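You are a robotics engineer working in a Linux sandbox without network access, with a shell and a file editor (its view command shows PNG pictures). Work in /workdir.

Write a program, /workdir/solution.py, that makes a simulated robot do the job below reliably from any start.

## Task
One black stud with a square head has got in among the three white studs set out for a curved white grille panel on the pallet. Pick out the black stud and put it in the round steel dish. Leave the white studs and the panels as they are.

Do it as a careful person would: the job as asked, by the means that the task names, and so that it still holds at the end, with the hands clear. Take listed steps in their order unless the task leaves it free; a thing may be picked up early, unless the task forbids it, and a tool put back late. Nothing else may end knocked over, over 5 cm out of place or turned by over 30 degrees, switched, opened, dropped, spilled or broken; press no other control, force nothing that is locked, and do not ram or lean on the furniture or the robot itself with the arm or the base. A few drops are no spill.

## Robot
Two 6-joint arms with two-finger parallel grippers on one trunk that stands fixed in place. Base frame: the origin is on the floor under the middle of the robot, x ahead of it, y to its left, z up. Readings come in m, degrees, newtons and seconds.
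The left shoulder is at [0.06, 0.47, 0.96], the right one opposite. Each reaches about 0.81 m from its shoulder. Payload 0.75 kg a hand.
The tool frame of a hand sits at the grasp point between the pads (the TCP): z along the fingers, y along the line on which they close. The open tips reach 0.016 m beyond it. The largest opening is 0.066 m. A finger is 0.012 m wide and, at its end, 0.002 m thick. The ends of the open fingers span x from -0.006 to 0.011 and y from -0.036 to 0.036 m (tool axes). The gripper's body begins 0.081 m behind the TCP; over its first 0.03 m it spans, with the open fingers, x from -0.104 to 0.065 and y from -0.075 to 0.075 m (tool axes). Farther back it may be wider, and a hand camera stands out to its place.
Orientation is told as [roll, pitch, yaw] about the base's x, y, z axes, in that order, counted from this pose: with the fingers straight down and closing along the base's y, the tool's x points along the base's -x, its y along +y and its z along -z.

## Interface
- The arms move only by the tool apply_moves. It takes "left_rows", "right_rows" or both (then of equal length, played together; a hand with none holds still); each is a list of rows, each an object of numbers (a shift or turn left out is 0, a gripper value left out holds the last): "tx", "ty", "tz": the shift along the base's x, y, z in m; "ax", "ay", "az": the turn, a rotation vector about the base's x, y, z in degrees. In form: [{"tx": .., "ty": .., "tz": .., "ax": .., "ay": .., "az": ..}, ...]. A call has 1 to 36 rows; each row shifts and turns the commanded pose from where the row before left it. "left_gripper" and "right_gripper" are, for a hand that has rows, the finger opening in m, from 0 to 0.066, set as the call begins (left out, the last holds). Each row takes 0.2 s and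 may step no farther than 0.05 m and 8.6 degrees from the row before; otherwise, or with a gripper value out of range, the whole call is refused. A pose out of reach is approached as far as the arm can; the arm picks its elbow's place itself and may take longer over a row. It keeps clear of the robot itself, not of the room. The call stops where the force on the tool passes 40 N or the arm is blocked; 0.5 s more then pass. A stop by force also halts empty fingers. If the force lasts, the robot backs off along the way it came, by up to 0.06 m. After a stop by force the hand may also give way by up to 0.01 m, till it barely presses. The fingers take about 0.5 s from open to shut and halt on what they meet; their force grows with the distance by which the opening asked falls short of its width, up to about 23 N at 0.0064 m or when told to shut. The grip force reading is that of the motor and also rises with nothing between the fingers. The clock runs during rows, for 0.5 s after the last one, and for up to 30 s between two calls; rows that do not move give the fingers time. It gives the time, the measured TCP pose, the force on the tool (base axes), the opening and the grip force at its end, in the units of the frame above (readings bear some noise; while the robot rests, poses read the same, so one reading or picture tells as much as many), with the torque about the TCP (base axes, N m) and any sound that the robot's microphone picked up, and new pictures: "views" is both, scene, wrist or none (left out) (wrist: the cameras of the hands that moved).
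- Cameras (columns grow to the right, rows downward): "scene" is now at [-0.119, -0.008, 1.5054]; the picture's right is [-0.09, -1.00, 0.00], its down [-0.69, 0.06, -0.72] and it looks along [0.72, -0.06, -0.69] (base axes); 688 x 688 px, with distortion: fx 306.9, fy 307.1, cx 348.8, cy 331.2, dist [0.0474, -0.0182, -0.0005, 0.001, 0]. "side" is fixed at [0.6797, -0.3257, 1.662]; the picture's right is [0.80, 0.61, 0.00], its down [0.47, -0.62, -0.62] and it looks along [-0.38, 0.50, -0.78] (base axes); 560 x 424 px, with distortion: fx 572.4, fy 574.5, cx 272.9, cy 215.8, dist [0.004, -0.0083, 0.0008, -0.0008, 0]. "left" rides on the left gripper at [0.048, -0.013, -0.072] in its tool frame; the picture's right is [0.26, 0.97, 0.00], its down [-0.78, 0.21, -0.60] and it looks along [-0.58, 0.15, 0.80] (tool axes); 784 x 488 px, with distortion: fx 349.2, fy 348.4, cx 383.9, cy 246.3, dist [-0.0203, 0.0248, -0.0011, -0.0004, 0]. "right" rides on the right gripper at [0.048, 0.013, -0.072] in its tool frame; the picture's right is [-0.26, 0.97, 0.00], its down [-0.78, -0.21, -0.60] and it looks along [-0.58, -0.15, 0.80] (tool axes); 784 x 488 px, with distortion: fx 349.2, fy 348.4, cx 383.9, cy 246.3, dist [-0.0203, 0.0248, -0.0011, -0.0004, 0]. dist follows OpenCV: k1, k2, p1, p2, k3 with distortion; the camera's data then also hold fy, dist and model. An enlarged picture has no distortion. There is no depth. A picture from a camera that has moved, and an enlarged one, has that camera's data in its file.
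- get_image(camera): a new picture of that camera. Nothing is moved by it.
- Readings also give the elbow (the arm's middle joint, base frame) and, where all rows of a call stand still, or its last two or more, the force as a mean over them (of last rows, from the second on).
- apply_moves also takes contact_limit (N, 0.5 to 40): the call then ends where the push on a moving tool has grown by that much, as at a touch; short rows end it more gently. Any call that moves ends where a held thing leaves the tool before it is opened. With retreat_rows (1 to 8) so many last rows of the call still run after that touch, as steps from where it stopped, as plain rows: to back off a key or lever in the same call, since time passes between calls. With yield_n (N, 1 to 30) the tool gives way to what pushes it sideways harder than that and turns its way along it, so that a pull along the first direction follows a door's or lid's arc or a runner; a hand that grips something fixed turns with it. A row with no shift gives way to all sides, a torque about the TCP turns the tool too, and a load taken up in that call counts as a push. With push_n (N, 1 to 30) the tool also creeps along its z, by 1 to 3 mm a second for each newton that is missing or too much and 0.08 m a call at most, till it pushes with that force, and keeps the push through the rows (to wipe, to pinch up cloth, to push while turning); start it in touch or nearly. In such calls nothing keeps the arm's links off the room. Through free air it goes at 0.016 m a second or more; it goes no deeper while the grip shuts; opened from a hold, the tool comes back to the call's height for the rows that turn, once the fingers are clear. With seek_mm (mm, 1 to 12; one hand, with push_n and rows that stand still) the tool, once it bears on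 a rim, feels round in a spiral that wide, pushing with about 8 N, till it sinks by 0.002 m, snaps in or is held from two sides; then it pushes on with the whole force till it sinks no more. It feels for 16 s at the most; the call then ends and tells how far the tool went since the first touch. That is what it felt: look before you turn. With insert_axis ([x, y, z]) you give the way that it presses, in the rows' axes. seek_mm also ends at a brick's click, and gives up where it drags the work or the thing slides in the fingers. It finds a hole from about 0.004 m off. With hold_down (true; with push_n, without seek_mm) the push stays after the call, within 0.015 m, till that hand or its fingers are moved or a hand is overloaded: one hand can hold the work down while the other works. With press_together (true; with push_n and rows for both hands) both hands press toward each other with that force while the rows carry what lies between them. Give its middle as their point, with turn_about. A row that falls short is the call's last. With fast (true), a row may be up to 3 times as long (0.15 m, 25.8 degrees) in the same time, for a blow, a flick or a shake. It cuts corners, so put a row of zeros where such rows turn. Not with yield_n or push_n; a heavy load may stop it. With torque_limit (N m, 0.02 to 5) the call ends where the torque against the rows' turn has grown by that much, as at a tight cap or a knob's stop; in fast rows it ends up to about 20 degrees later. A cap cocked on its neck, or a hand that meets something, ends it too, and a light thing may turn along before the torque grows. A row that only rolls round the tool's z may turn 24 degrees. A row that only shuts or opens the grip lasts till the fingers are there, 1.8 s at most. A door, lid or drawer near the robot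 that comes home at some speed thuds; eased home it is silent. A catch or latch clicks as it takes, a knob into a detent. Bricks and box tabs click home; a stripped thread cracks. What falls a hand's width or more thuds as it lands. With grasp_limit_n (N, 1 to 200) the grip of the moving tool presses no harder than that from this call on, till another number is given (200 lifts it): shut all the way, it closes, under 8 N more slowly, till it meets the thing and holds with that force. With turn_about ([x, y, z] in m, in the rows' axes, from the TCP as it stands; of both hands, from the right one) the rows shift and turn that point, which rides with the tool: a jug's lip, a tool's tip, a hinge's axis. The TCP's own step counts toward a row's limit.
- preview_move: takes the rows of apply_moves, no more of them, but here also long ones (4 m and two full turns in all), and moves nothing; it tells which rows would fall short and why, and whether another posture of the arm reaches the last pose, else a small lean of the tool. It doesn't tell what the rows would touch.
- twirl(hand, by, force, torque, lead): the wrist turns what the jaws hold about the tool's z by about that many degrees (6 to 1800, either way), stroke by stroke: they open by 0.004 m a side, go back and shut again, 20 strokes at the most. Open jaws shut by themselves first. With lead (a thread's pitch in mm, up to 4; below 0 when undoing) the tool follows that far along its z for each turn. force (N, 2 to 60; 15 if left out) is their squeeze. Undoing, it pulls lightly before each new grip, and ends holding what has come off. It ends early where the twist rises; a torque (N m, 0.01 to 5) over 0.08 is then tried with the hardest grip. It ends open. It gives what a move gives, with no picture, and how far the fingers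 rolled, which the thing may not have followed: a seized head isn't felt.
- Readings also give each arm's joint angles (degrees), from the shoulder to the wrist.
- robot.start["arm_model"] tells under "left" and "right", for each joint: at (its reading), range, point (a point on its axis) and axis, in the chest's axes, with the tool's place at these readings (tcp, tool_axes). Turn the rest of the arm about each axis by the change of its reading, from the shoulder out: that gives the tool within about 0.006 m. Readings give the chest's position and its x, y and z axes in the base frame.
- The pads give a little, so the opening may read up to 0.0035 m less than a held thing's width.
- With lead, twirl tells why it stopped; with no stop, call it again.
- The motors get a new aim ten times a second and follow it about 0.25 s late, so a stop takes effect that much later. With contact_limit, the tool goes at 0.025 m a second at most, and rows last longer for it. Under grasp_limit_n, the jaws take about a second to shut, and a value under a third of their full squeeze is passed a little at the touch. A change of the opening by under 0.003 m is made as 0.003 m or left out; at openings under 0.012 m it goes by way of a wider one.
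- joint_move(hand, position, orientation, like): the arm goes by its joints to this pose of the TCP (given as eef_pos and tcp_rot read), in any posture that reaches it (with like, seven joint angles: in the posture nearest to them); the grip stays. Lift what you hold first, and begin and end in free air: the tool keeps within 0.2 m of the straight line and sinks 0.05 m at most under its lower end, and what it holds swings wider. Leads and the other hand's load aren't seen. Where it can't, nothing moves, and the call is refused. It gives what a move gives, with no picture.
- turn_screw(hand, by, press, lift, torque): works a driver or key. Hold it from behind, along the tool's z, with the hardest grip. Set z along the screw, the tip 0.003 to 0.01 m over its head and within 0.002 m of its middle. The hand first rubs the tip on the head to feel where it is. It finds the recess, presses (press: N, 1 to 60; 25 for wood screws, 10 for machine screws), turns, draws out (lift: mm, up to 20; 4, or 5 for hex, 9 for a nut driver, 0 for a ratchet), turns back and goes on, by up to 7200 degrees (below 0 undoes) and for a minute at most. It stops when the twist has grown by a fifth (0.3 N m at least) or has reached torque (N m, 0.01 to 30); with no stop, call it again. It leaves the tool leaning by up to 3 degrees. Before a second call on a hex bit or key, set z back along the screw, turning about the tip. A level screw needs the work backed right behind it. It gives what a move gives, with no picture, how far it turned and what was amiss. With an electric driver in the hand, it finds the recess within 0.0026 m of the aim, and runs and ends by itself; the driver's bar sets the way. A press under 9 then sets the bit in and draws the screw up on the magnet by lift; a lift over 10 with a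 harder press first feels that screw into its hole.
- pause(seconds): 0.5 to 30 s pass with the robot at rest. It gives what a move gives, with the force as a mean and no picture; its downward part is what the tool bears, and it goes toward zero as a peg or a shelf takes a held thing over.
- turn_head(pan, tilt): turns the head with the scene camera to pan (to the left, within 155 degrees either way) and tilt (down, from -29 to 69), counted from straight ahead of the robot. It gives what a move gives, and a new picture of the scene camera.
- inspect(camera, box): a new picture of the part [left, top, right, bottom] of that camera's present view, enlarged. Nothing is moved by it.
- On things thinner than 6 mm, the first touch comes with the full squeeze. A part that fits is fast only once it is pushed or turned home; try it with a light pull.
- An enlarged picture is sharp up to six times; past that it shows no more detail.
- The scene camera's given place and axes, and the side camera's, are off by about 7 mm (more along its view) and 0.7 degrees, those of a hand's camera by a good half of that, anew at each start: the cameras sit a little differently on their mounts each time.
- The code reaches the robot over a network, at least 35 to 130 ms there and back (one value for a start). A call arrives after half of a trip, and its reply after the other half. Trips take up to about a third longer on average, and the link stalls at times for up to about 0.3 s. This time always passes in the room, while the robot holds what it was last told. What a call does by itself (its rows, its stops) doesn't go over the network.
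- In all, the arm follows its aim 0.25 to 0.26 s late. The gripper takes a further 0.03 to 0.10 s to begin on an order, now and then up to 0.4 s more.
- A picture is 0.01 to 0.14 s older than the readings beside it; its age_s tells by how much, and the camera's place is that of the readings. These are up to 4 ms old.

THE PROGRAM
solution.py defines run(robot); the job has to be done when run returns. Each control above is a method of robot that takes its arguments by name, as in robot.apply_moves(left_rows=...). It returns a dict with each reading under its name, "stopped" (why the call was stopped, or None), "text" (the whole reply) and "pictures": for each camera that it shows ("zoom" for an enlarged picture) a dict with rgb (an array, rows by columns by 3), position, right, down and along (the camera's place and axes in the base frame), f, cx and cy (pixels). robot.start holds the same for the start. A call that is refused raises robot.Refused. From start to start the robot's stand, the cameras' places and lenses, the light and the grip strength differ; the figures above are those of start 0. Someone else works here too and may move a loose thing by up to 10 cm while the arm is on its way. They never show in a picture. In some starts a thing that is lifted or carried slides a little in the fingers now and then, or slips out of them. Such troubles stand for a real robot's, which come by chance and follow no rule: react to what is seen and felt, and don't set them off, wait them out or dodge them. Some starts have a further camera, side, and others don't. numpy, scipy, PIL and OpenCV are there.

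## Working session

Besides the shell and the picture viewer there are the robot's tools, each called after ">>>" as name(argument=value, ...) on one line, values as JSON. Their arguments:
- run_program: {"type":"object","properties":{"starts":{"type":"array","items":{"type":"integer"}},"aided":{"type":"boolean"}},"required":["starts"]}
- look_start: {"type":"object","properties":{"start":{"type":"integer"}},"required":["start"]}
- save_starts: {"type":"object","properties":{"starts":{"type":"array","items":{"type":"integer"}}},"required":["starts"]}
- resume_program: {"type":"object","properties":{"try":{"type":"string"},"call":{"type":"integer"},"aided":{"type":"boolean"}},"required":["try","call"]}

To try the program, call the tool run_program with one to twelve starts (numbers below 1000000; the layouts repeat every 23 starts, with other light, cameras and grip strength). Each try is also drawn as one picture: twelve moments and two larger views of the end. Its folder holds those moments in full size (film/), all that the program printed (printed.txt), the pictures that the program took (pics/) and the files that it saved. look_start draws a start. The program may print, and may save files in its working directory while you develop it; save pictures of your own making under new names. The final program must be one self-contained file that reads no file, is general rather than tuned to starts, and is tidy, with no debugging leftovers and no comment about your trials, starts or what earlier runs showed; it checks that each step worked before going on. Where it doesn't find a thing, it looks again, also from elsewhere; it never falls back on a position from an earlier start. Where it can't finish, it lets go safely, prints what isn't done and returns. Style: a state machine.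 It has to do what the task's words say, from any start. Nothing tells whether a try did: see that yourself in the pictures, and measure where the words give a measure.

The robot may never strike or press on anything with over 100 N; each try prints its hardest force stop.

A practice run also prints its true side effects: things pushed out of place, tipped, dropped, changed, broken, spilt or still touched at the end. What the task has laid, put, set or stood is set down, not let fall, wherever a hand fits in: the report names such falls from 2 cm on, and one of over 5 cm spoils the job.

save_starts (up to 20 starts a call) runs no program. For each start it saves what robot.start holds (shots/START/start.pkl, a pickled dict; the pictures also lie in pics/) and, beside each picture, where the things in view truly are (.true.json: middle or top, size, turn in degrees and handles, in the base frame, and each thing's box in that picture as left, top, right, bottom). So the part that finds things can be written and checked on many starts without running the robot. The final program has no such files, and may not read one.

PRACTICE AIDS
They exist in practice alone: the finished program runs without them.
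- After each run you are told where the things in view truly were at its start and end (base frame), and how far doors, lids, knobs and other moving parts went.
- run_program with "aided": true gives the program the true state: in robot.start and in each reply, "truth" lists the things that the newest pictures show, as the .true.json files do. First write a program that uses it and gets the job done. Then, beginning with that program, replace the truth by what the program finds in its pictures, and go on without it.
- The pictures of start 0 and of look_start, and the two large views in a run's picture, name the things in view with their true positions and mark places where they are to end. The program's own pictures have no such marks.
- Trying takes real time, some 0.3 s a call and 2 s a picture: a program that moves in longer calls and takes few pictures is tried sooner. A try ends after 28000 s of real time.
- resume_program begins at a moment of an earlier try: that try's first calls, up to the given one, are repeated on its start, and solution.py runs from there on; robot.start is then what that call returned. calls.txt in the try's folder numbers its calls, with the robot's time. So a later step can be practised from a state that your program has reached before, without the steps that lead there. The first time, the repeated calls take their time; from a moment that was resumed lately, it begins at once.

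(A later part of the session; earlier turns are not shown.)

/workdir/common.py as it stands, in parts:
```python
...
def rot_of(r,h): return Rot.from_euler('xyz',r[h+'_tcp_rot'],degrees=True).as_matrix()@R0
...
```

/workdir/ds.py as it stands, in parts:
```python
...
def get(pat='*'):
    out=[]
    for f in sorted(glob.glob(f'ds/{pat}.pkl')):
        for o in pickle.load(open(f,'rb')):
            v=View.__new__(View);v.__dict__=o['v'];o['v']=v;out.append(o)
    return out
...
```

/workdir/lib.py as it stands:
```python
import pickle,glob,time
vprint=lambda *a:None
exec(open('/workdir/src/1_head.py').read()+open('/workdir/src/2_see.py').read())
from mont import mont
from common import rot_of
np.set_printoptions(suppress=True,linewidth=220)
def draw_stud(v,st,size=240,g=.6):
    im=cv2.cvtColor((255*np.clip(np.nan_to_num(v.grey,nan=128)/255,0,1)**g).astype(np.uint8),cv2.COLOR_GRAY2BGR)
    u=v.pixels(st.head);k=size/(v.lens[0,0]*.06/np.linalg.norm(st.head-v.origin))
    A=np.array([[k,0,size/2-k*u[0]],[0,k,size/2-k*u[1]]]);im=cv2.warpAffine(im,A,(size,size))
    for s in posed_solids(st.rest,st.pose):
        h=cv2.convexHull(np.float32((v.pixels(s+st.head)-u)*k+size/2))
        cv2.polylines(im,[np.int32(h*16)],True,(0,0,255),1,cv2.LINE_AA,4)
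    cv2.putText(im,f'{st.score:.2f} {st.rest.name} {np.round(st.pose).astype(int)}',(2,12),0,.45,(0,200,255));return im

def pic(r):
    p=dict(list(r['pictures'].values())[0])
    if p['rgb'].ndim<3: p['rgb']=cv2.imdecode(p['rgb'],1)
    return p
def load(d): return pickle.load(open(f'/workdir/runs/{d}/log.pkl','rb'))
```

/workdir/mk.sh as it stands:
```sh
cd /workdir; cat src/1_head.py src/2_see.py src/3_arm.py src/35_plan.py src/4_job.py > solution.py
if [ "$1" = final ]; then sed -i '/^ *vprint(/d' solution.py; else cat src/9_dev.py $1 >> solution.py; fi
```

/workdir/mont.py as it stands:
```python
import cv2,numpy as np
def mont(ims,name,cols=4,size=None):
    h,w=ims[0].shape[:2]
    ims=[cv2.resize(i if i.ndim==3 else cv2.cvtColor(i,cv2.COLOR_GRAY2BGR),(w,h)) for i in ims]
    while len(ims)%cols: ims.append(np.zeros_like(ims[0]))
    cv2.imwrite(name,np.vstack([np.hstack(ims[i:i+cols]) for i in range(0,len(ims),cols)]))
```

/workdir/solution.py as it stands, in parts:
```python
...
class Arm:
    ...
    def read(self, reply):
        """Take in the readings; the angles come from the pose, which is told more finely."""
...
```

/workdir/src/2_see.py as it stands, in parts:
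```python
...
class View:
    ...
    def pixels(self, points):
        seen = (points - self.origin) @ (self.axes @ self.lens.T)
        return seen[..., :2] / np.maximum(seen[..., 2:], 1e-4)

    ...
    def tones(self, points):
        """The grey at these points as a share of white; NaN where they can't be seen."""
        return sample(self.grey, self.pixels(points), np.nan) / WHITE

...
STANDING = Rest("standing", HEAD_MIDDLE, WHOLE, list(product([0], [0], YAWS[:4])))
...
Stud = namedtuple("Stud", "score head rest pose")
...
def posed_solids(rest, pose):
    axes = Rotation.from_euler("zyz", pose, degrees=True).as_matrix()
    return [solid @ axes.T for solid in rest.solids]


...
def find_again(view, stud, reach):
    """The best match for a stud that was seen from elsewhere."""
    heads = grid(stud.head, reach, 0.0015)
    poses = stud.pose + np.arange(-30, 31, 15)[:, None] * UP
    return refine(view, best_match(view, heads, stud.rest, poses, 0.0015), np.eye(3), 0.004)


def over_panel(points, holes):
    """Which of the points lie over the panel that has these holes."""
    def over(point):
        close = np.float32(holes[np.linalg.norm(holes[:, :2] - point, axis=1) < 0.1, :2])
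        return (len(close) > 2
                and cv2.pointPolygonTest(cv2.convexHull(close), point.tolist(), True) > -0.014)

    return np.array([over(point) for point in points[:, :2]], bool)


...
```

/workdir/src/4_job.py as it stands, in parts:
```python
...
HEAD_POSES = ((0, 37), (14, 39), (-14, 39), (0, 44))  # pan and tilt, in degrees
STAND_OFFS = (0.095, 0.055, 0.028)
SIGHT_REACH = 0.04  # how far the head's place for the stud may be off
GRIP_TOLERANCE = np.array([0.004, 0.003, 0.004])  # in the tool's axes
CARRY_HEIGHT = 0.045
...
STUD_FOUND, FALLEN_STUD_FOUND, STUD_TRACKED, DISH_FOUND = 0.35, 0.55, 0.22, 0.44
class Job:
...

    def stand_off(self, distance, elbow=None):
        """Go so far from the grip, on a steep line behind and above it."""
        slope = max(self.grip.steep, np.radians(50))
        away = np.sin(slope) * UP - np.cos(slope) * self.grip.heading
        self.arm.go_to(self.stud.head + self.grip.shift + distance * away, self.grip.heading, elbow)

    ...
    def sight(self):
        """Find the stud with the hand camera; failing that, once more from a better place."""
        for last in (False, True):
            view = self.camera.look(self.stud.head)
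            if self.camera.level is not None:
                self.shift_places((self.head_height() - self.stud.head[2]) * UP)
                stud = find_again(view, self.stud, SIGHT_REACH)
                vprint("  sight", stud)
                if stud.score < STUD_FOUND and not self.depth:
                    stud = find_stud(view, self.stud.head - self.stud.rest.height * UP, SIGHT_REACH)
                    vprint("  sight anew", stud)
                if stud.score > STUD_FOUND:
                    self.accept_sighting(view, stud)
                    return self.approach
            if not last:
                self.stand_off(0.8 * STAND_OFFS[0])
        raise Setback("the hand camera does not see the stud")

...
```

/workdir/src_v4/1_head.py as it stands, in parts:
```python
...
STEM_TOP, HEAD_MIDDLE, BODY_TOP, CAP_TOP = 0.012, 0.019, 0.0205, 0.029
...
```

```bash
cd /workdir && for d in runs/025_*; do echo $d; grep -h "HARNESS\|whites\|sight\|  plan" $d/verbose.txt | cut -c1-170; done
```

```text
runs/025_start80
  whites [ 0.0375 -0.0225  0.0405  0.0315  0.0345  0.0015]
HARNESS [-0.0119  0.022   0.    ]
  plan left 1.5729 -28.5786 34.2576 0.0386
STATE sight
  sight <0.52 [0.6589 0.0037 0.9852] standing [ 0.  0. -8.]>
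  whites match [ 0.0204 -0.0046  0.    ] 0.5318871 [0.012 0.016 0.   ] 1.263566
  plan left 3.4184 -37.8898 29.1359 0.0387
runs/025_start81
  whites [ 0.036  -0.0225  0.039   0.0315  0.0345  0.003 ]
HARNESS [-0.0243  0.0057  0.    ]
  plan left 0.2875 -21.3445 45.8864 0.0376
STATE sight
  sight <0.64 [ 0.6158 -0.0084  0.9749] standing [ 0.  0. -8.]>
  whites match [ 0.0289 -0.0148  0.    ] 0.22472614 [ 0.006 -0.01   0.   ] 1.3733896
  plan left 0.6536 -30.721 39.6361 0.0378
runs/025_start82
  whites [ 0.039 -0.021  0.039  0.033]
HARNESS [-0.0236 -0.0082  0.    ]
  plan left 0.5291 -26.4035 40.8863 0.0383
STATE sight
  sight <0.62 [0.6613 0.0504 0.9794] standing [ 0.  0. -4.]>
  whites match [0.0162 0.0115 0.    ] 0.0 [-0.006  0.002  0.   ] 1.3576343
  plan left 0.8043 -24.9288 37.4344 0.0375
runs/025_start83
  whites [ 0.0375 -0.0225  0.0435  0.033   0.0345  0.003 ]
HARNESS [-0.0243 -0.0059  0.    ]
  plan right 0.8191 29.1248 39.5797 0.0389
STATE sight
  sight <0.59 [ 0.6645 -0.0059  0.9772] standing [0. 0. 3.]>
  whites match [0.0394 0.0045 0.    ] 0.23512886 [0.014 0.    0.   ] 1.3434345
  plan right 4.7372 27.5173 26.2861 0.0381
runs/025_start84
  whites [ 0.036  -0.0225  0.039   0.0315]
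HARNESS [-0.0165 -0.0188  0.    ]
  plan right 0.2321 9.2952 43.7029 0.0358
STATE sight
  sight <0.61 [ 0.6175 -0.0059  0.9777] standing [0. 0. 0.]>
  whites match [0.0169 0.0215 0.    ] 0.42584968 [0.002 0.002 0.   ] 1.1968443
  plan right 0.6741 19.764 38.5292 0.0373
runs/025_start85
  whites [ 0.036  -0.0225  0.0405  0.03  ]
HARNESS [-0.0209  0.0137  0.    ]
  plan left 0.1942 -14.9801 43.5546 0.0364
STATE sight
  sight <0.64 [0.6588 0.038  0.9805] standing [0. 0. 0.]>
  whites match [ 0.0185 -0.0261  0.    ] 0.0 [ 0.    -0.012  0.   ] 1.1149527
  plan left 0.614 -25.8166 39.8116 0.0382
```

```bash
cd /workdir && sh mk.sh final && awk 'length>100{print FILENAME": "FNR": "length}' solution.py; grep -n "vprint\|truth\|pickle\|open(\|harness" solution.py; python - <<'E'
import ast,re,collections
src=open('/workdir/solution.py').read();t=ast.parse(src)
loads=collections.Counter()
for n in ast.walk(t):
    if isinstance(n,ast.Name) and isinstance(n.ctx,ast.Load): loads[n.id]+=1
    if isinstance(n,ast.Attribute) and isinstance(n.ctx,ast.Load): loads[n.attr]+=1
for n in ast.walk(t):
    if isinstance(n,(ast.FunctionDef,ast.ClassDef)) and not loads[n.name]: print('unused def',n.name)
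    if isinstance(n,ast.Name) and isinstance(n.ctx,ast.Store) and not loads[n.id]: print('unused name',n.id,n.lineno)
    if isinstance(n,ast.Attribute) and isinstance(n.ctx,ast.Store) and not loads[n.attr]: print('unused attr',n.attr,n.lineno)
    if isinstance(n,ast.FunctionDef):
        l={m.id for m in ast.walk(n) if isinstance(m,ast.Name) and isinstance(m.ctx,ast.Load)}
        for m in ast.walk(n):
            if isinstance(m,ast.Name) and isinstance(m.ctx,ast.Store) and m.id not in l and m.id!='_': print('unused local',n.name,m.id)
        for a in n.args.args:
            if a.arg not in l and a.arg not in('_','self'): print('unused arg',n.name,a.arg)
E
grep -n "#" solution.py | cut -c1-130
```

```text
unused def __init__
unused def __init__
unused def __init__
unused def __init__
unused def __init__
unused name _ 195
unused name _ 233
unused name WAIST 454
unused name TWIST 454
unused name _ 383
unused name _ 598
unused name _ 626
unused name _ 988
20:# The parts.
25:RESTING_DEPTH = 0.027  # how far below the dish's rim a thing in it rests
26:PALLET_DEPTH = 0.04  # how far the pallet lies below the panel's face and the dish's rim
28:# A finger's outline in the tool frame, y counted outward from its pad:
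29:# outer edge, the two corners of the tip, inner edge.
74:# ---------------------------------------------------------------- seeing
76:WHITE = 240  # the grey of a white surface in full light
273:# The ways a stud can rest: its head's height, the parts that show, and its poses
274:# (roll, tilt and yaw in degrees).
452:# ---------------------------------------------------------------- moving
457:GRIP_PLACE = np.array([0.003, 0.0, 0.006])  # where in the tool frame the stud's head is held
461:ELBOW_SHARE = 0.3  # how much of the shoulder's turn the elbow follows
462:SINKING = np.array([0, 1, ELBOW_SHARE, 0, 0, 0]) / 0.8  # turns that lower the hand, per metre
490:        # The elbow stays bent and the wrist never flips.
494:        # Command less reading after a move each way; kept up to date as the arm works.
498:        self.tilt = np.eye(3)  # the turn from the tool's axes as read to the true ones
636:# ---------------------------------------------------------------- choosing a grip
639:LOWEST_GRIP = 0.0135  # the grip place's height at which the fingertips just clear the ground
700:# ---------------------------------------------------------------- the cameras
702:CLOSE, MEDIUM, WIDE = 57, 100, 150  # half sides of the head camera's enlargements, in pixels
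718:        self.holes = np.empty((0, 3))  # the panel's holes that have been seen
771:# ---------------------------------------------------------------- the job
773:HEAD_POSES = ((0, 37), (14, 39), (-14, 39), (0, 44))  # pan and tilt, in degrees
775:SIGHT_REACH = 0.04  # how far the head's place for the stud may be off
776:GRIP_TOLERANCE = np.array([0.004, 0.003, 0.004])  # in the tool's axes
780:# The least scores of a match. The pallet has black parts that are much like a fallen stud.
794:        self.dish = None  # the middle of its rim, as the head sees it
795:        self.white_feet = np.empty((0, 3))  # where the head has seen white studs
796:        self.offset = np.zeros(3)  # a place as the hand sees it, less as the head sees it
797:        self.stud = self.obstacles = None  # as the hand sees them
798:        self.depth = 0.0  # how far below the panel's face the stud rests
810:    # Steps that the states share.
893:    # The states.
```

```bash
cd /workdir && cp solution.py final_v5.py && md5sum solution.py
```

```text
d502041f4607dd1a6308770ca32db758  solution.py
```

>>> run_program(starts=[1201,2302,3403,4504,5605,6706,7807,8908,10009,21110,32211,43312])

```text
start 1201: the program ran to its end; ended at 67 s after 55 calls; force stops 1, the hardest at 40 N; side effects: none; picture: runs/026_start1201/film.png
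truly, at the start (base frame, m): grille stud middle [0.663, -0.003, 0.974], turned -90.0 degrees; steel parts dish middle [0.48, 0.03, 0.941], turned -90.0 degrees; left-hand grille panel middle [0.608, 0.029, 0.953], turned -90.0 degrees
truly, at the end (base frame, m): grille stud middle [0.493, 0.023, 0.943], turned -119.0 degrees; steel parts dish middle [0.48, 0.03, 0.941], turned -90.0 degrees
Done: the black stud is in the dish.

start 2302: the program ran to its end; ended at 56 s after 46 calls; force stops 0; side effects: none; picture: runs/026_start2302/film.png
truly, at the start (base frame, m): grille stud middle [0.663, -0.003, 0.974], turned -90.0 degrees; steel parts dish middle [0.48, 0.03, 0.941], turned -90.0 degrees; left-hand grille panel middle [0.608, 0.029, 0.953], turned -90.0 degrees
truly, at the end (base frame, m): grille stud middle [0.485, 0.029, 0.943], turned -117.0 degrees; steel parts dish middle [0.48, 0.03, 0.941], turned -90.0 degrees
Done: the black stud is in the dish.

start 3403: the program ran to its end; ended at 60 s after 44 calls; force stops 0; side effects: none; picture: runs/026_start3403/film.png
truly, at the start (base frame, m): grille stud middle [0.663, -0.003, 0.974], turned -90.0 degrees; steel parts dish middle [0.48, 0.03, 0.941], turned -90.0 degrees; left-hand grille panel middle [0.608, 0.029, 0.953], turned -90.0 degrees
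truly, at the end (base frame, m): grille stud middle [0.497, 0.052, 0.943], turned -38.0 degrees; steel parts dish middle [0.48, 0.03, 0.941], turned -90.0 degrees
Done: the black stud is in the dish.

start 4504: the program ran to its end; ended at 83 s after 59 calls; force stops 0; side effects: none; picture: runs/026_start4504/film.png
truly, at the start (base frame, m): grille stud middle [0.663, -0.003, 0.974], turned -90.0 degrees; steel parts dish middle [0.48, 0.03, 0.941], turned -90.0 degrees; left-hand grille panel middle [0.608, 0.029, 0.953], turned -90.0 degrees
truly, at the end (base frame, m): grille stud middle [0.491, 0.041, 0.943], turned -44.0 degrees; steel parts dish middle [0.48, 0.03, 0.941], turned -90.0 degrees
Setback in sight: no hand can get at the stud
Done: the black stud is in the dish.

start 5605: the program ran to its end; ended at 60 s after 48 calls; force stops 0; side effects: none; picture: runs/026_start5605/film.png
truly, at the start (base frame, m): grille stud middle [0.663, 0.047, 0.974], turned -90.0 degrees; steel parts dish middle [0.48, 0.08, 0.941], turned -90.0 degrees; left-hand grille panel middle [0.608, 0.079, 0.953], turned -90.0 degrees
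truly, at the end (base frame, m): grille stud middle [0.483, 0.079, 0.943], turned -133.0 degrees; steel parts dish middle [0.48, 0.08, 0.941], turned -90.0 degrees
Done: the black stud is in the dish.

start 6706: the program ran to its end; ended at 60 s after 45 calls; force stops 0; side effects: none; picture: runs/026_start6706/film.png
truly, at the start (base frame, m): grille stud middle [0.663, 0.047, 0.974], turned -90.0 degrees; steel parts dish middle [0.48, 0.08, 0.941], turned -90.0 degrees; left-hand grille panel middle [0.608, 0.079, 0.953], turned -90.0 degrees; grille stud middle [0.704, 0.079, 0.974], turned -90.0 degrees
truly, at the end (base frame, m): grille stud middle [0.49, 0.074, 0.943], turned -136.0 degrees; steel parts dish middle [0.48, 0.08, 0.941], turned -90.0 degrees
Done: the black stud is in the dish.

start 7807: the program ran to its end; ended at 61 s after 46 calls; force stops 0; side effects: none; picture: runs/026_start7807/film.png
truly, at the start (base frame, m): grille stud middle [0.663, 0.047, 0.974], turned -90.0 degrees; steel parts dish middle [0.48, 0.08, 0.941], turned -90.0 degrees; left-hand grille panel middle [0.608, 0.079, 0.953], turned -90.0 degrees
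truly, at the end (base frame, m): grille stud middle [0.485, 0.082, 0.943], turned -136.0 degrees; steel parts dish middle [0.48, 0.08, 0.941], turned -90.0 degrees
Done: the black stud is in the dish.

start 8908: the program ran to its end; ended at 61 s after 51 calls; force stops 0; side effects: none; picture: runs/026_start8908/film.png
truly, at the start (base frame, m): grille stud middle [0.663, 0.047, 0.974], turned -90.0 degrees; steel parts dish middle [0.48, 0.08, 0.941], turned -90.0 degrees; left-hand grille panel middle [0.608, 0.079, 0.953], turned -90.0 degrees
truly, at the end (base frame, m): grille stud middle [0.483, 0.078, 0.943], turned -130.0 degrees; steel parts dish middle [0.48, 0.08, 0.941], turned -90.0 degrees
Done: the black stud is in the dish.

start 10009: the program ran to its end; ended at 65 s after 49 calls; force stops 0; side effects: none; picture: runs/026_start10009/film.png
truly, at the start (base frame, m): grille stud middle [0.663, 0.047, 0.974], turned -90.0 degrees; steel parts dish middle [0.48, 0.08, 0.941], turned -90.0 degrees; left-hand grille panel middle [0.608, 0.079, 0.953], turned -90.0 degrees
truly, at the end (base frame, m): grille stud middle [0.489, 0.081, 0.943], turned -125.0 degrees; steel parts dish middle [0.48, 0.08, 0.941], turned -90.0 degrees
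Done: the black stud is in the dish.

start 21110: the program ran to its end; ended at 59 s after 45 calls; force stops 0; side effects: none; picture: runs/026_start21110/film.png
truly, at the start (base frame, m): grille stud middle [0.663, -0.003, 0.974], turned -90.0 degrees; steel parts dish middle [0.48, 0.03, 0.941], turned -90.0 degrees; left-hand grille panel middle [0.608, 0.029, 0.953], turned -90.0 degrees
truly, at the end (base frame, m): grille stud middle [0.488, 0.037, 0.943], turned -39.0 degrees; steel parts dish middle [0.48, 0.03, 0.941], turned -90.0 degrees
Done: the black stud is in the dish.

start 32211: the program ran to its end; ended at 57 s after 45 calls; force stops 0; side effects: none; picture: runs/026_start32211/film.png
truly, at the start (base frame, m): grille stud middle [0.663, -0.003, 0.974], turned -90.0 degrees; steel parts dish middle [0.48, 0.03, 0.941], turned -90.0 degrees; left-hand grille panel middle [0.608, 0.029, 0.953], turned -90.0 degrees
truly, at the end (base frame, m): grille stud middle [0.484, 0.03, 0.943], turned -41.0 degrees; steel parts dish middle [0.48, 0.03, 0.941], turned -90.0 degrees
Done: the black stud is in the dish.

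start 43312: the program ran to its end; ended at 59 s after 47 calls; force stops 1, the hardest at 40 N; side effects: none; picture: runs/026_start43312/film.png
truly, at the start (base frame, m): grille stud middle [0.613, -0.003, 0.974], turned -90.0 degrees; steel parts dish middle [0.43, 0.03, 0.941], turned -90.0 degrees; left-hand grille panel middle [0.558, 0.029, 0.953], turned -90.0 degrees; grille stud middle [0.654, 0.029, 0.974], turned -90.0 degrees; grille stud middle [0.651, -0.027, 0.974], turned -90.0 degrees; grille stud middle [0.653, 0.001, 0.974], turned -90.0 degrees
truly, at the end (base frame, m): grille stud middle [0.439, 0.026, 0.943], turned -134.0 degrees; steel parts dish middle [0.43, 0.03, 0.941], turned -90.0 degrees
Done: the black stud is in the dish.
```

```bash
cd /workdir && sh mk.sh && cat runs/026_start4504/calls.txt | head -40 | tr '\n' ';'; grep -h "  plan" runs/02[0-5]_*/verbose.txt | awk '{print int($5)}' | sort -n | uniq -c | tr '\n' ';'
```

```text
1 1.8 s joint_move;2 3.6 s joint_move;3 4.8 s turn_head;4 4.9 s inspect;5 5.1 s inspect;6 10.5 s inspect;7 11.6 s turn_head;8 11.8 s inspect;9 19.7 s apply_moves;10 20.8 s joint_move;11 22.8 s joint_move;12 22.9 s get_image;13 23.6 s inspect;14 27.9 s joint_move;15 29.6 s joint_move;16 31.3 s joint_move;17 32.4 s turn_head;18 32.5 s inspect;19 37.7 s inspect;20 38.9 s turn_head;21 39.0 s inspect;22 44.9 s joint_move;23 46.9 s joint_move;24 47.0 s get_image;25 47.7 s inspect;26 50.0 s joint_move;27 50.1 s get_image;28 50.8 s inspect;29 51.9 s joint_move;30 52.0 s get_image;31 52.7 s inspect;32 53.9 s joint_move;33 53.9 s get_image;34 54.5 s inspect;35 56.0 s apply_moves;36 56.8 s joint_move;37 56.9 s inspect;38 58.5 s joint_move;39 59.6 s joint_move;40 60.6 s joint_move;      1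 20;      1 22;      5 23;      2 24;      4 25;      5 26;     11 27;      7 28;     13 29;      5 30;      6 31;      7 32;      4 33;      6 34;      4 35;      4 36;      8 37;     18 38;     13 39;     11 40;      8 41;      6 42;      5 43;      3 44;      6 45;      1 46;      2 48;      1 49;      1 50;      2 62;      2 64;      2 65;      1 72;      2 73;      1 75;      1 80;      1 83;      1 87;      2 92;
```

>>> run_program(starts=[4504], aided=true)

```text
start 4504: the program ran to its end; ended at 88 s after 67 calls; force stops 1, the hardest at 40 N; side effects: none; picture: runs/027_start4504/film.png
truly, at the start (base frame, m): grille stud middle [0.663, -0.003, 0.974], turned -90.0 degrees; steel parts dish middle [0.48, 0.03, 0.941], turned -90.0 degrees; left-hand grille panel middle [0.608, 0.029, 0.953], turned -90.0 degrees
truly, at the end (base frame, m): grille stud middle [0.496, 0.043, 0.943], turned -58.0 degrees; steel parts dish middle [0.48, 0.03, 0.941], turned -90.0 degrees
Setback in approach: the stud is no longer where it was
Done: the black stud is in the dish.
```

```bash
cd /workdir && grep -v "^    [0-9]" runs/027_start4504/verbose.txt | cut -c1-190 | head -60; cat > v1.py <<'E'
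import cv2,glob,numpy as np,sys
d=sys.argv[1];fs=sorted(glob.glob(d+'/pics/*_zoom.png'))
ims=[]
for f in fs[:12]:
    im=cv2.resize(cv2.imread(f),(380,380),interpolation=cv2.INTER_AREA);cv2.putText(im,f[-12:-9],(5,370),0,.8,(0,255,255),2);ims.append(im)
from mont import mont
mont(ims,'v1.png',4)
E
python v1.py runs/026_start4504
```

```text
STATE clear_view
      truth [('grille', [0.663, -0.003, 0.974], 0, -90.0), ('steel ', [0.48, 0.03, 0.941], 0, -90.0)]
STATE survey
  dish 0.5698 [0.48   0.0239 0.9846]
  in dish 0.7720537
STATE search_panel
  studs <0.62 [ 0.6583 -0.0093  1.0036] standing [0. 0. 0.]>
  whites [ 0.036  -0.0225  0.039   0.0315  0.0345  0.003 ]
STATE reach
  plan right 3.9025 27.5888 28.742 0.0385
STATE sight
  look 1 [-2.8181  0.9898 -0.5535] 30 [1.7428 0.543  0.    ] 0.9675
  sight <0.33 [0.6668 0.0023 0.9865] standing [0. 0. 8.]>
  sight anew <0.44 [0.6729 0.005  0.9768] lying [  0.   90.  157.5]>
  whites match [ 0.0146  0.0143 -0.    ] 0.7679936 [0.    0.008 0.   ] 1.1741972
  plan right 32.6857 37.768 23.0282 0.0457
STATE approach
  look 2 [-3.016   0.925  -0.6039] 11 [2.1436 1.001  0.    ] 0.9613
  follow <0.36 [0.6666 0.0114 0.9706] lying [  0.   90.  179.5]> [20.4753  6.0544 54.3246]
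  look 3 [-2.8181  0.8602 -0.5535] 12 [2.1061 1.2747 0.    ] 0.96
  follow <0.13 [0.6716 0.0157 0.9693] lying [  0.   90.  157.5]> [ 7.9362  3.5684 33.0585]
SETBACK approach: the stud is no longer where it was
STATE recover
STATE clear_view
STATE survey
  dish 0.5668 [0.48   0.0239 0.9846]
  in dish 0.7685899
STATE search_panel
  studs <0.62 [ 0.6583 -0.0093  1.0036] standing [0. 0. 0.]>
  whites [ 0.036  -0.0225  0.039   0.0315  0.0345  0.003 ]
STATE reach
  plan right 4.1781 28.0667 28.1227 0.0385
STATE sight
  look 4 [-3.016   0.8002 -0.6039] 26 [1.7503 0.878  0.    ] 0.9644
  sight <0.64 [ 0.6577 -0.0007  0.9834] standing [0. 0. 5.]>
  whites match [-0.0006  0.0006  0.    ] 1.2130853 [0.002 0.002 0.   ] 1.2130853
  plan right 3.8625 28.1302 28.3379 0.0379
STATE approach
  look 5 [-2.8181  0.8602 -0.6543] 15 [1.8107 1.353  0.    ] 0.962
  follow <0.52 [0.6581 0.001  0.981 ] standing [ 0.  0. -1.]> [12.9871 -3.8267 56.5167]
  look 6 [-2.7607  0.8755 -0.7123] 10 [1.8393 1.392  0.    ] 0.9618
  follow <0.73 [0.6567 0.0019 0.9808] standing [ 0.  0. -9.]> [ 7.9669  1.5511 25.7251]
STATE align
  look 7 [-2.7033  0.8602 -0.6543] False [1.8393 1.392  0.    ] 0.9618
  follow <0.66 [0.6563 0.0031 0.9798] standing [ 0.  0. -1.]> [-1.9717  1.9659 -0.8661]
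STATE take
      truth [('grille', [0.663, -0.006, 0.975], 2, -63.0), ('steel ', [0.48, 0.03, 0.941], 0, -90.0)]
STATE lift
      truth [('grille', [0.662, -0.006, 1.019], 6, -63.0), ('steel ', [0.48, 0.03, 0.941], 0, -90.0)]
STATE carry
      truth [('grille', [0.663, -0.006, 1.019], 6, -63.0), ('steel ', [0.48, 0.03, 0.941], 0, -90.0)]
  head dish 0.6087 [0.479  0.0249 0.9846]
      truth [('grille', [0.605, 0.005, 1.017], 9, -56.0), ('steel ', [0.48, 0.03, 0.941], 0, -90.0)]
      truth [('grille', [0.54, 0.019, 1.013], 20, -48.0), ('steel ', [0.48, 0.03, 0.941], 0, -90.0)]
      truth [('grille', [0.48, 0.029, 1.011], 29, -41.0), ('steel ', [0.48, 0.03, 0.941], 0, -90.0)]
  head dish 0.524 [0.477  0.0249 0.9846]
STATE lower
      truth [('grille', [0.482, 0.03, 0.973], 32, -41.0), ('steel ', [0.48, 0.03, 0.941], 0, -90.0)]
      truth [('grille', [0.482, 0.029, 0.964], 33, -41.0), ('steel ', [0.48, 0.03, 0.941], 0, -90.0)]
      truth [('grille', [0.482, 0.03, 0.962], 33, -41.0), ('steel ', [0.48, 0.03, 0.941], 0, -90.0)]
```

View /workdir/v1.png

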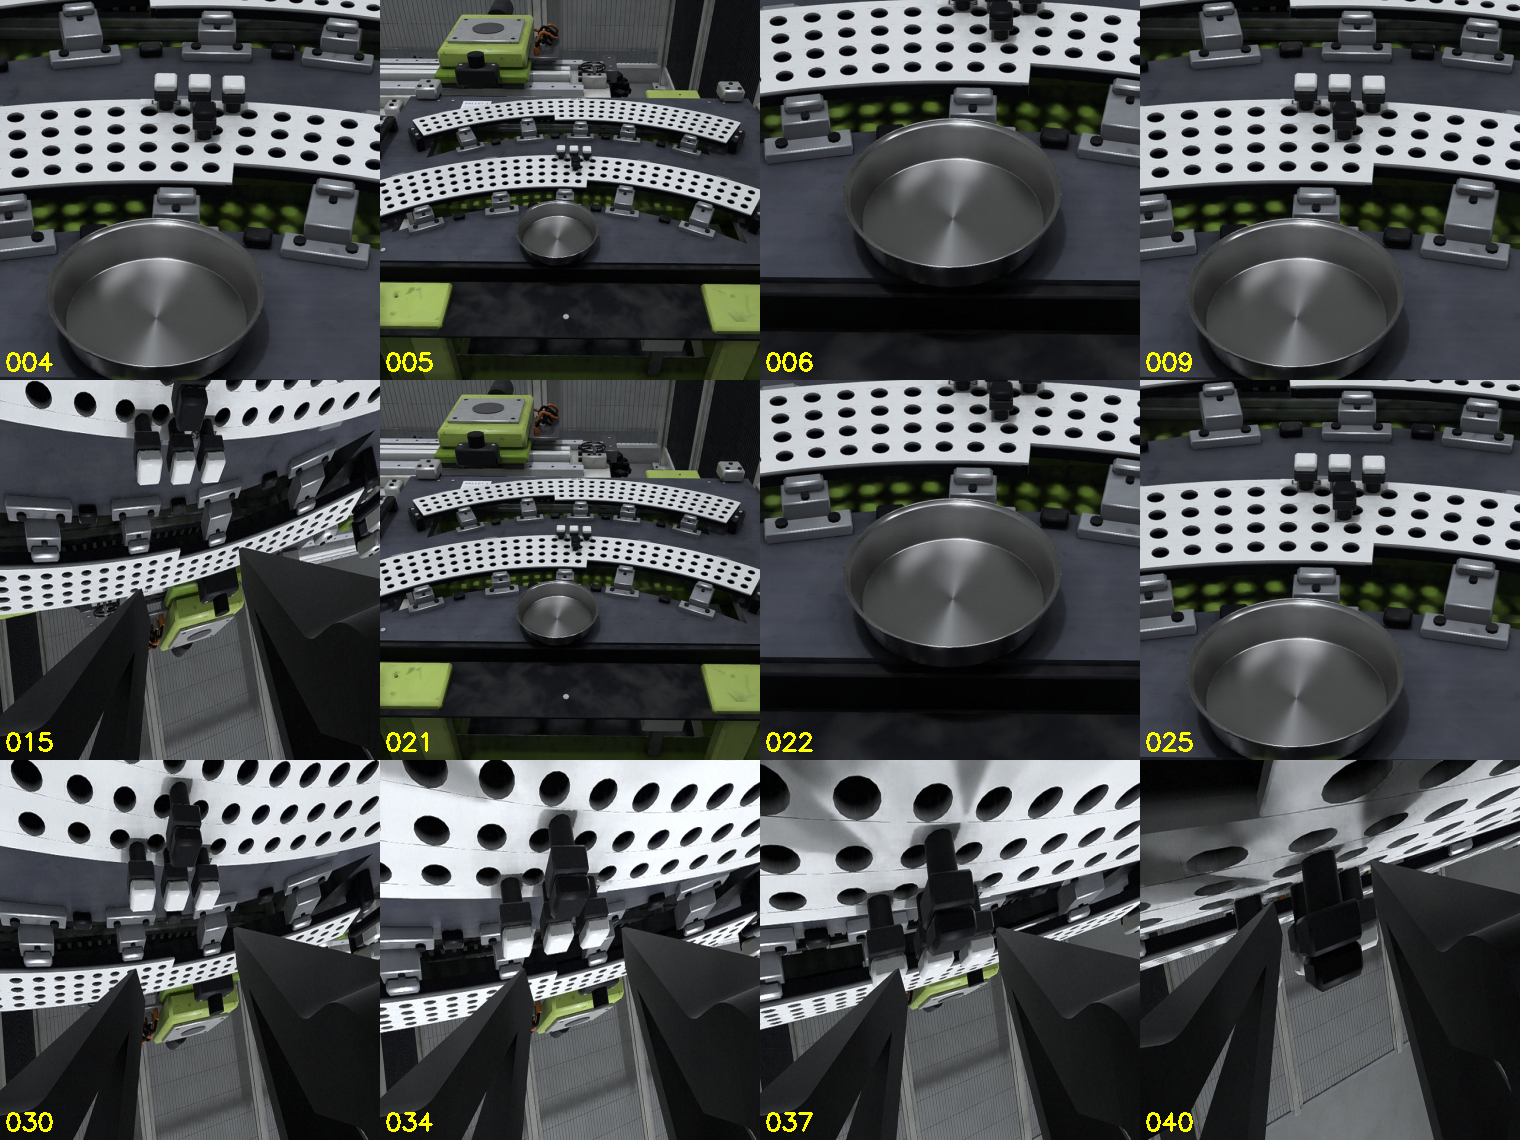

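```bash
cd /workdir && python ds.py 025 027 && cat > d3.py <<'E'
from ds import *
cache=pickle.load(open('d2.pkl','rb'))
out={0:[],1:[],2:[]}
for o in get('02[0-7]*')+get('01[67]*'):
    if o['kind'] not in (0,1): continue
    if o['tr'].get('tilt',0)>10: continue
    v=o['v'];c=np.array(o['tr']['centre'])
    st=find_again(v,Stud(0,np.r_[c[:2],o['level']+HEAD_MIDDLE],STANDING,np.zeros(3)),0.03)
    pts=st.head+np.concatenate(posed_solids(st.rest,st.pose))
    px=v.pixels(pts);d=np.linalg.norm(st.head-v.origin)
    out[o['kind']].append((round(px[:,1].min()/v.lens[0,0]*d*1e3),round(float(st.score),2),round(d*1e3),o['d'][4:]+'/'+str(o['i'])))
for k in (0,1): print(k,len(out[k]),sorted(out[k])[:45])
E
python d3.py
```

```text
0 81 [(-5, 0.4, 196, 'start4504/12'), (-5, 0.4, 225, 'start28/10'), (-1, 0.5, 168, 'start60/12'), (0, 0.53, 163, 'start66/12'), (0, 0.58, 184, 'start36/13'), (1, 0.69, 193, 'start27/11'), (2, 0.62, 215, 'start28/23'), (3, 0.59, 153, 'start21/11'), (4, 0.61, 198, 'start67/12'), (7, 0.64, 193, 'start51/13'), (8, 0.55, 144, 'start74/13'), (8, 0.69, 189, 'start70/13'), (9, 0.6, 199, 'start65/12'), (9, 0.64, 175, 'start4504/33'), (10, 0.66, 192, 'start63/12'), (12, 0.53, 194, 'start57/12'), (12, 0.6, 194, 'start19/10'), (13, 0.61, 194, 'start44/12'), (14, 0.55, 180, 'start59/12'), (14, 0.69, 175, 'start30/13'), (14, 0.71, 190, 'start71/12'), (15, 0.56, 193, 'start57/12'), (15, 0.6, 191, 'start48/12'), (15, 0.63, 175, 'start20/11'), (16, 0.41, 205, 'start80/12'), (16, 0.53, 172, 'start45/12'), (16, 0.62, 171, 'start60/40'), (16, 0.63, 179, 'start59/12'), (20, 0.6, 171, 'start68/12'), (22, 0.54, 182, 'start25/10'), (23, 0.63, 181, 'start31/12'), (24, 0.68, 149, 'start79/13'), (25, 0.73, 192, 'start50/13'), (26, 0.6, 168, 'start49/13'), (27, 0.69, 175, 'start33/13'),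 (29, 0.62, 153, 'start34/13'), (29, 0.71, 192, 'start58/12'), (30, 0.57, 168, 'start56/13'), (30, 0.64, 155, 'start73/13'), (31, 0.6, 174, 'start47/13'), (31, 0.66, 192, 'start24/11'), (32, -0.32, 158, 'start72/42'), (32, 0.6, 186, 'start22/11'), (32, 0.63, 180, 'start53/13'), (32, 0.64, 176, 'start64/12')]
1 77 [(0, 0.49, 120, 'start4504/16'), (9, 0.61, 134, 'start66/15'), (13, 0.56, 131, 'start54/15'), (13, 0.65, 141, 'start80/15'), (14, 0.59, 132, 'start21/14'), (15, 0.57, 147, 'start57/15'), (16, 0.53, 139, 'start4504/36'), (16, 0.58, 132, 'start75/16'), (16, 0.58, 147, 'start71/15'), (16, 0.61, 138, 'start20/14'), (16, 0.74, 140, 'start77/16'), (17, 0.6, 134, 'start60/43'), (17, 0.63, 132, 'start30/16'), (17, 0.65, 146, 'start57/15'), (18, 0.58, 140, 'start74/16'), (19, 0.6, 143, 'start68/15'), (19, 0.63, 147, 'start64/15'), (20, 0.52, 145, 'start65/15'), (20, 0.55, 139, 'start34/16'), (20, 0.58, 136, 'start60/15'), (21, 0.56, 139, 'start22/14'), (21, 0.6, 142, 'start19/13'), (21, 0.63, 138, 'start51/16'), (21, 0.71, 136, 'start21/16'), (22, 0.6, 142, 'start50/16'), (22, 0.62, 136, 'start32/15'), (22, 0.64, 142, 'start25/13'), (22, 0.65, 139, 'start31/15'), (22, 0.65, 141, 'start44/15'), (23, 0.6, 143, 'start55/16'), (23, 0.62, 139, 'start67/15'), (23, 0.66, 138, 'start83/16'), (23, 0.67, 129, 'start72/15'), (24, 0.52, 138, 'start59/15'), (24, 0.59, 142, 'start45/15'), (24, 0.62, 149, 'start28/26'), (25, 0.58, 127, 'start62/15'), (25, 0.8, 142, 'start47/16'), (26, 0.62, 129, 'start69/15'), (26, 0.66, 144, 'start48/15'), (26, 0.8, 133, 'start63/15'), (27, 0.59, 135, 'start56/16'), (27, 0.6, 140, 'start33/16'), (28, 0.57, 134, 'start32/15'), (28, 0.59, 141, 'start79/16')]
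```

```bash
cd /workdir && cat > d4.py <<'E'
from ds import *
from common import rot_of
rows=[]
for o in get('02[0-7]*'):
    if o['kind']!=0 or o['i']>14: continue
    v=o['v'];c=np.array(o['tr']['centre'])
    st=find_again(v,Stud(0,np.r_[c[:2],o['level']+HEAD_MIDDLE],STANDING,np.zeros(3)),0.03)
    px=v.pixels(st.head+np.concatenate(posed_solids(st.rest,st.pose)));d=np.linalg.norm(st.head-v.origin)
    L=open(f"runs/{o['d']}/verbose.txt").read().split('\n')
    pl=next(l for l in L if l.startswith('  plan')).split()
    log=load(o['d']);r=[x for x in log[:o['i']] if x[0]=='joint_move'][-1][2];h=pl[1]
    T=rot_of(r,h);rel=st.head-r[h+'_eef_pos']
    rows.append((round(float(pl[4])),round(np.degrees(np.arcsin(-T[2,2]))),round(px[:,1].min()/v.lens[0,0]*d*1e3),round(np.hypot(*rel[:2])*1e3),round(-rel[2]*1e3)))
print('planned steep, steep at look, margin, back, up')
print(sorted(rows))
E
python d4.py
```

```text
planned steep, steep at look, margin, back, up
[(24, 40, 8, 46, 56), (25, 40, 0, 53, 74), (26, 41, 16, 59, 74), (28, 42, -1, 59, 85), (28, 42, 20, 59, 72), (29, 40, -5, 77, 101), (29, 42, 14, 68, 88), (29, 43, 32, 62, 66), (30, 42, 15, 70, 89), (30, 42, 31, 63, 66), (32, 42, 9, 75, 101), (32, 43, 4, 81, 101), (32, 43, 7, 74, 101), (32, 43, 12, 74, 90), (32, 43, 15, 73, 88), (33, 44, 10, 77, 99), (33, 44, 13, 78, 94), (33, 45, 34, 81, 83), (33, 47, 24, 42, 58), (34, 45, 16, 87, 98), (34, 47, 30, 44, 59), (37, 47, 37, 64, 77), (37, 48, 32, 66, 88), (37, 49, 33, 62, 80), (38, 48, 14, 67, 91), (38, 48, 30, 59, 77), (38, 49, 55, 91, 78), (39, 48, 8, 69, 100), (39, 48, 25, 70, 92), (39, 49, 16, 61, 87), (39, 49, 33, 71, 86), (39, 51, 46, 58, 60), (40, 49, 29, 75, 97), (40, 49, 34, 68, 86), (40, 49, 58, 101, 99), (40, 50, 26, 56, 70), (40, 50, 37, 69, 76), (41, 49, 37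, 71, 91), (41, 50, 36, 68, 88), (41, 51, 36, 72, 78), (41, 51, 46, 72, 73), (41, 51, 50, 75, 82), (42, 51, 57, 73, 81), (42, 52, 33, 62, 79), (42, 52, 39, 65, 76), (42, 54, 55, 60, 48), (43, 52, 45, 71, 80), (44, 51, 51, 85, 80), (44, 52, 55, 90, 93), (45, 55, 56, 79, 69), (46, 54, 57, 93, 95)]
```

```bash
cd /workdir && python - <<'E'
p='/workdir/src/2_see.py';s=open(p).read()
s=s.replace('''def over_panel(points, holes):''','''def in_full_view(view, stud):
    """Whether neither the picture's edge nor a finger cuts the stud off."""
    corners = stud.head + 1.2 * np.concatenate(posed_solids(stud.rest, stud.pose))
    return not np.isnan(view.tones(corners)).any()


def over_panel(points, holes):''')
open(p,'w').write(s)
p='/workdir/src/4_job.py';s=open(p).read()
s=s.replace('''    def stand_off(self, distance, elbow=None):
        """Go so far from the grip, on a steep line behind and above it."""
        slope = max(self.grip.steep, np.radians(50))
''','''    def stand_off(self, distance, elbow=None, least_slope=APPROACH_SLOPE):
        """Go so far from the grip, on a line behind and above it."""
        slope = max(self.grip.steep, least_slope)
''')
s=s.replace('''STAND_OFFS = (0.095, 0.055, 0.028)
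''','''STAND_OFFS = (0.095, 0.055, 0.028)
APPROACH_SLOPE, LOW_LOOK_SLOPE = np.radians([50, 38])
''')
s=s.replace('''failing that, once more from a better place."""''','''failing that, once more from a lower place."""''')
s=s.replace('''                if stud.score < STUD_FOUND and not self.depth:''','''                if last and stud.score < STUD_FOUND and not self.depth:''')
s=s.replace('''                if stud.score > STUD_FOUND:
                    self.accept''','''                if stud.score > STUD_FOUND and (last or in_full_view(view, stud)):
                    self.accept''')
s=s.replace("self.stand_off(0.8 * STAND_OFFS[0])","self.stand_off(0.85 * STAND_OFFS[0], least_slope=LOW_LOOK_SLOPE)")
open(p,'w').write(s)
E
sh mk.sh; python -c "import ast;ast.parse(open('solution.py').read())"; sed -n '/def sight/,/raise Setback/p' solution.py
```

```text
    def sight(self):
        """Find the stud with the hand camera; failing that, once more from a lower place."""
        for last in (False, True):
            view = self.camera.look(self.stud.head)
            if self.camera.level is not None:
                self.shift_places((self.head_height() - self.stud.head[2]) * UP)
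                stud = find_again(view, self.stud, SIGHT_REACH)
                vprint("  sight", stud)
                if last and stud.score < STUD_FOUND and not self.depth:
                    stud = find_stud(view, self.stud.head - self.stud.rest.height * UP, SIGHT_REACH)
                    vprint("  sight anew", stud)
                if stud.score > STUD_FOUND and (last or in_full_view(view, stud)):
                    self.accept_sighting(view, stud)
                    return self.approach
            if not last:
                self.stand_off(0.85 * STAND_OFFS[0], least_slope=LOW_LOOK_SLOPE)
        raise Setback("the hand camera does not see the stud")
```

>>> run_program(starts=[4504,28,60,66,36,27,67,21], aided=true)

```text
start 4504: the program ran to its end; ended at 60 s after 51 calls; force stops 0; side effects: none; picture: runs/028_start4504/film.png
truly, at the start (base frame, m): grille stud middle [0.663, -0.003, 0.974], turned -90.0 degrees; steel parts dish middle [0.48, 0.03, 0.941], turned -90.0 degrees; left-hand grille panel middle [0.608, 0.029, 0.953], turned -90.0 degrees
truly, at the end (base frame, m): grille stud middle [0.489, 0.041, 0.943], turned -16.0 degrees; steel parts dish middle [0.48, 0.03, 0.941], turned -90.0 degrees
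Done: the black stud is in the dish.

start 28: the program ran to its end; ended at 58 s after 47 calls; force stops 0; side effects: none; picture: runs/028_start28/film.png
truly, at the start (base frame, m): grille stud middle [0.663, -0.003, 0.974], turned -90.0 degrees; steel parts dish middle [0.48, 0.03, 0.941], turned -90.0 degrees; left-hand grille panel middle [0.608, 0.029, 0.953], turned -90.0 degrees
truly, at the end (base frame, m): grille stud middle [0.491, 0.042, 0.943], turned -49.0 degrees; steel parts dish middle [0.48, 0.03, 0.941], turned -90.0 degrees
Done: the black stud is in the dish.

start 60: the program ran to its end; ended at 59 s after 47 calls; force stops 0; side effects: none; picture: runs/028_start60/film.png
truly, at the start (base frame, m): grille stud middle [0.663, -0.003, 0.974], turned -90.0 degrees; steel parts dish middle [0.48, 0.03, 0.941], turned -90.0 degrees; left-hand grille panel middle [0.608, 0.029, 0.953], turned -90.0 degrees
truly, at the end (base frame, m): grille stud middle [0.491, 0.033, 0.943], turned -47.0 degrees; steel parts dish middle [0.48, 0.03, 0.941], turned -90.0 degrees
Done: the black stud is in the dish.

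start 66: the program ran to its end; ended at 57 s after 47 calls; force stops 0; side effects: none; picture: runs/028_start66/film.png
truly, at the start (base frame, m): grille stud middle [0.663, -0.003, 0.974], turned -90.0 degrees; steel parts dish middle [0.48, 0.03, 0.941], turned -90.0 degrees; left-hand grille panel middle [0.608, 0.029, 0.953], turned -90.0 degrees
truly, at the end (base frame, m): grille stud middle [0.485, 0.035, 0.943], turned -41.0 degrees; steel parts dish middle [0.48, 0.03, 0.941], turned -90.0 degrees
Done: the black stud is in the dish.

start 36: the program ran to its end; ended at 59 s after 49 calls; force stops 0; side effects: none; picture: runs/028_start36/film.png
truly, at the start (base frame, m): grille stud middle [0.663, 0.047, 0.974], turned -90.0 degrees; steel parts dish middle [0.48, 0.08, 0.941], turned -90.0 degrees; left-hand grille panel middle [0.608, 0.079, 0.953], turned -90.0 degrees; grille stud middle [0.704, 0.079, 0.974], turned -90.0 degrees; grille stud middle [0.703, 0.051, 0.974], turned -90.0 degrees
truly, at the end (base frame, m): grille stud middle [0.489, 0.092, 0.943], turned -126.0 degrees; steel parts dish middle [0.48, 0.08, 0.941], turned -90.0 degrees
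Done: the black stud is in the dish.

start 27: the program ran to its end; ended at 60 s after 48 calls; force stops 0; side effects: none; picture: runs/028_start27/film.png
truly, at the start (base frame, m): grille stud middle [0.663, 0.047, 0.974], turned -90.0 degrees; steel parts dish middle [0.48, 0.08, 0.941], turned -90.0 degrees; left-hand grille panel middle [0.608, 0.079, 0.953], turned -90.0 degrees
truly, at the end (base frame, m): grille stud middle [0.491, 0.077, 0.943], turned -138.0 degrees; steel parts dish middle [0.48, 0.08, 0.941], turned -90.0 degrees
Done: the black stud is in the dish.

start 67: the program ran to its end; ended at 58 s after 45 calls; force stops 0; side effects: none; picture: runs/028_start67/film.png
truly, at the start (base frame, m): grille stud middle [0.663, -0.003, 0.974], turned -90.0 degrees; steel parts dish middle [0.48, 0.03, 0.941], turned -90.0 degrees; left-hand grille panel middle [0.608, 0.029, 0.953], turned -90.0 degrees
truly, at the end (base frame, m): grille stud middle [0.485, 0.033, 0.943], turned -40.0 degrees; steel parts dish middle [0.48, 0.03, 0.941], turned -90.0 degrees
Done: the black stud is in the dish.

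start 21: the program ran to its end; ended at 66 s after 54 calls; force stops 0; side effects: none; picture: runs/028_start21/film.png
truly, at the start (base frame, m): grille stud middle [0.663, -0.003, 0.974], turned -90.0 degrees; steel parts dish middle [0.48, 0.03, 0.941], turned -90.0 degrees; left-hand grille panel middle [0.608, 0.029, 0.953], turned -90.0 degrees
truly, at the end (base frame, m): grille stud middle [0.489, 0.038, 0.943], turned -127.0 degrees; steel parts dish middle [0.48, 0.03, 0.941], turned -90.0 degrees
Done: the black stud is in the dish.
```

```bash
cd /workdir && for d in runs/028_*; do echo $d; grep -h "^  sight\|  plan\|follow" $d/verbose.txt | sed -E 's/<([0-9.-]+) \[[^]]*\] ([a-z]+).*>/\1 \2/' | cut -c1-70 | tr '\n' ';'; echo; done
```

```text
runs/028_start21
  plan left 4.3491 -37.2256 26.1972 0.0392;  sight 0.69 standing;  sight 0.77 standing;  plan left 2.7761 -38.4658 30.0901 0.039;  follow 0.66 standing [15.0077  0.0613 56.9291];  follow 0.78 standing [ 4.1157  1.6744 23.6205];  follow 0.67 standing [4.1792 3.9485 2.2961];  follow 0.70 standing [-0.4706  0.4951 -1.7829];
runs/028_start27
  plan left 0.3897 -25.4091 42.6486 0.0382;  sight 0.70 standing;  plan left 0.7391 -25.1794 37.7723 0.0374;  follow 0.64 standing [ 0.3276  5.4497 56.8781];  follow 0.64 standing [ 5.018   2.915  29.8495];  follow 0.82 standing [ 1.6797 -0.4356  1.7734];
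runs/028_start28
  plan right 3.0696 28.4588 30.2462 0.0388;  sight 0.37 standing;  sight 0.52 standing;  plan right 5.495 27.442 23.7518 0.0388;  follow 0.69 standing [11.7977 -2.6418 50.5863];  follow 0.67 standing [10.8413 -1.1884 28.54  ];  follow 0.58 standing [-0.4799  0.3681 -0.4695];
runs/028_start36
  plan left 1.1182 -25.1971 36.1171 0.0382;  sight 0.59 standing;  sight 0.58 standing;  plan left 0.973 -24.6598 36.3591 0.0375;  follow 0.55 standing [ 2.9656  2.5295 55.3315];  follow 0.67 standing [ 4.579   0.7668 29.1554];  follow 0.67 standing [3.2156 1.2321 1.0476];
runs/028_start4504
  plan right 3.5518 27.5573 28.567 0.0388;  sight 0.34 standing;  sight 0.56 standing;  plan right 3.5574 28.0882 27.9911 0.0381;  follow 0.55 standing [16.0519  1.4685 56.3031];  follow 0.72 standing [ 1.8844 -2.5102 23.2067];  follow 0.66 standing [ 5.5483 -0.0154  2.4854];  follow 0.66 standing [ 0.9466  0.2305 -0.6178];
runs/028_start60
  plan right 4.2396 27.6563 26.7185 0.0388;  sight 0.57 standing;  sight 0.53 standing;  plan right 4.432 27.5141 25.8858 0.0384;  follow 0.60 standing [11.988  -3.8155 54.3191];  follow 0.72 standing [11.7     1.8324 25.5713];  follow 0.49 standing [ 1.6391 -0.2333  1.6491];
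runs/028_start66
  plan right 4.8593 27.4125 25.123 0.0387;  sight 0.55 standing;  sight 0.59 standing;  plan right 3.2219 27.6769 28.1275 0.0369;  follow 0.53 standing [10.5825 -1.971  58.0378];  follow 0.69 standing [ 6.8911 -3.3387 25.8406];  follow 0.63 standing [ 3.4083 -0.9821  1.499 ];
runs/028_start67
  plan right 3.1193 28.2789 31.8136 0.0388;  sight 0.60 standing;  plan right 5.8609 26.7841 23.8981 0.0386;  follow 0.69 standing [10.6222 -0.6135 57.1795];  follow 0.81 standing [ 8.2747 -0.1655 27.355 ];  follow 0.66 standing [ 1.104  -1.3646  0.5779];
```

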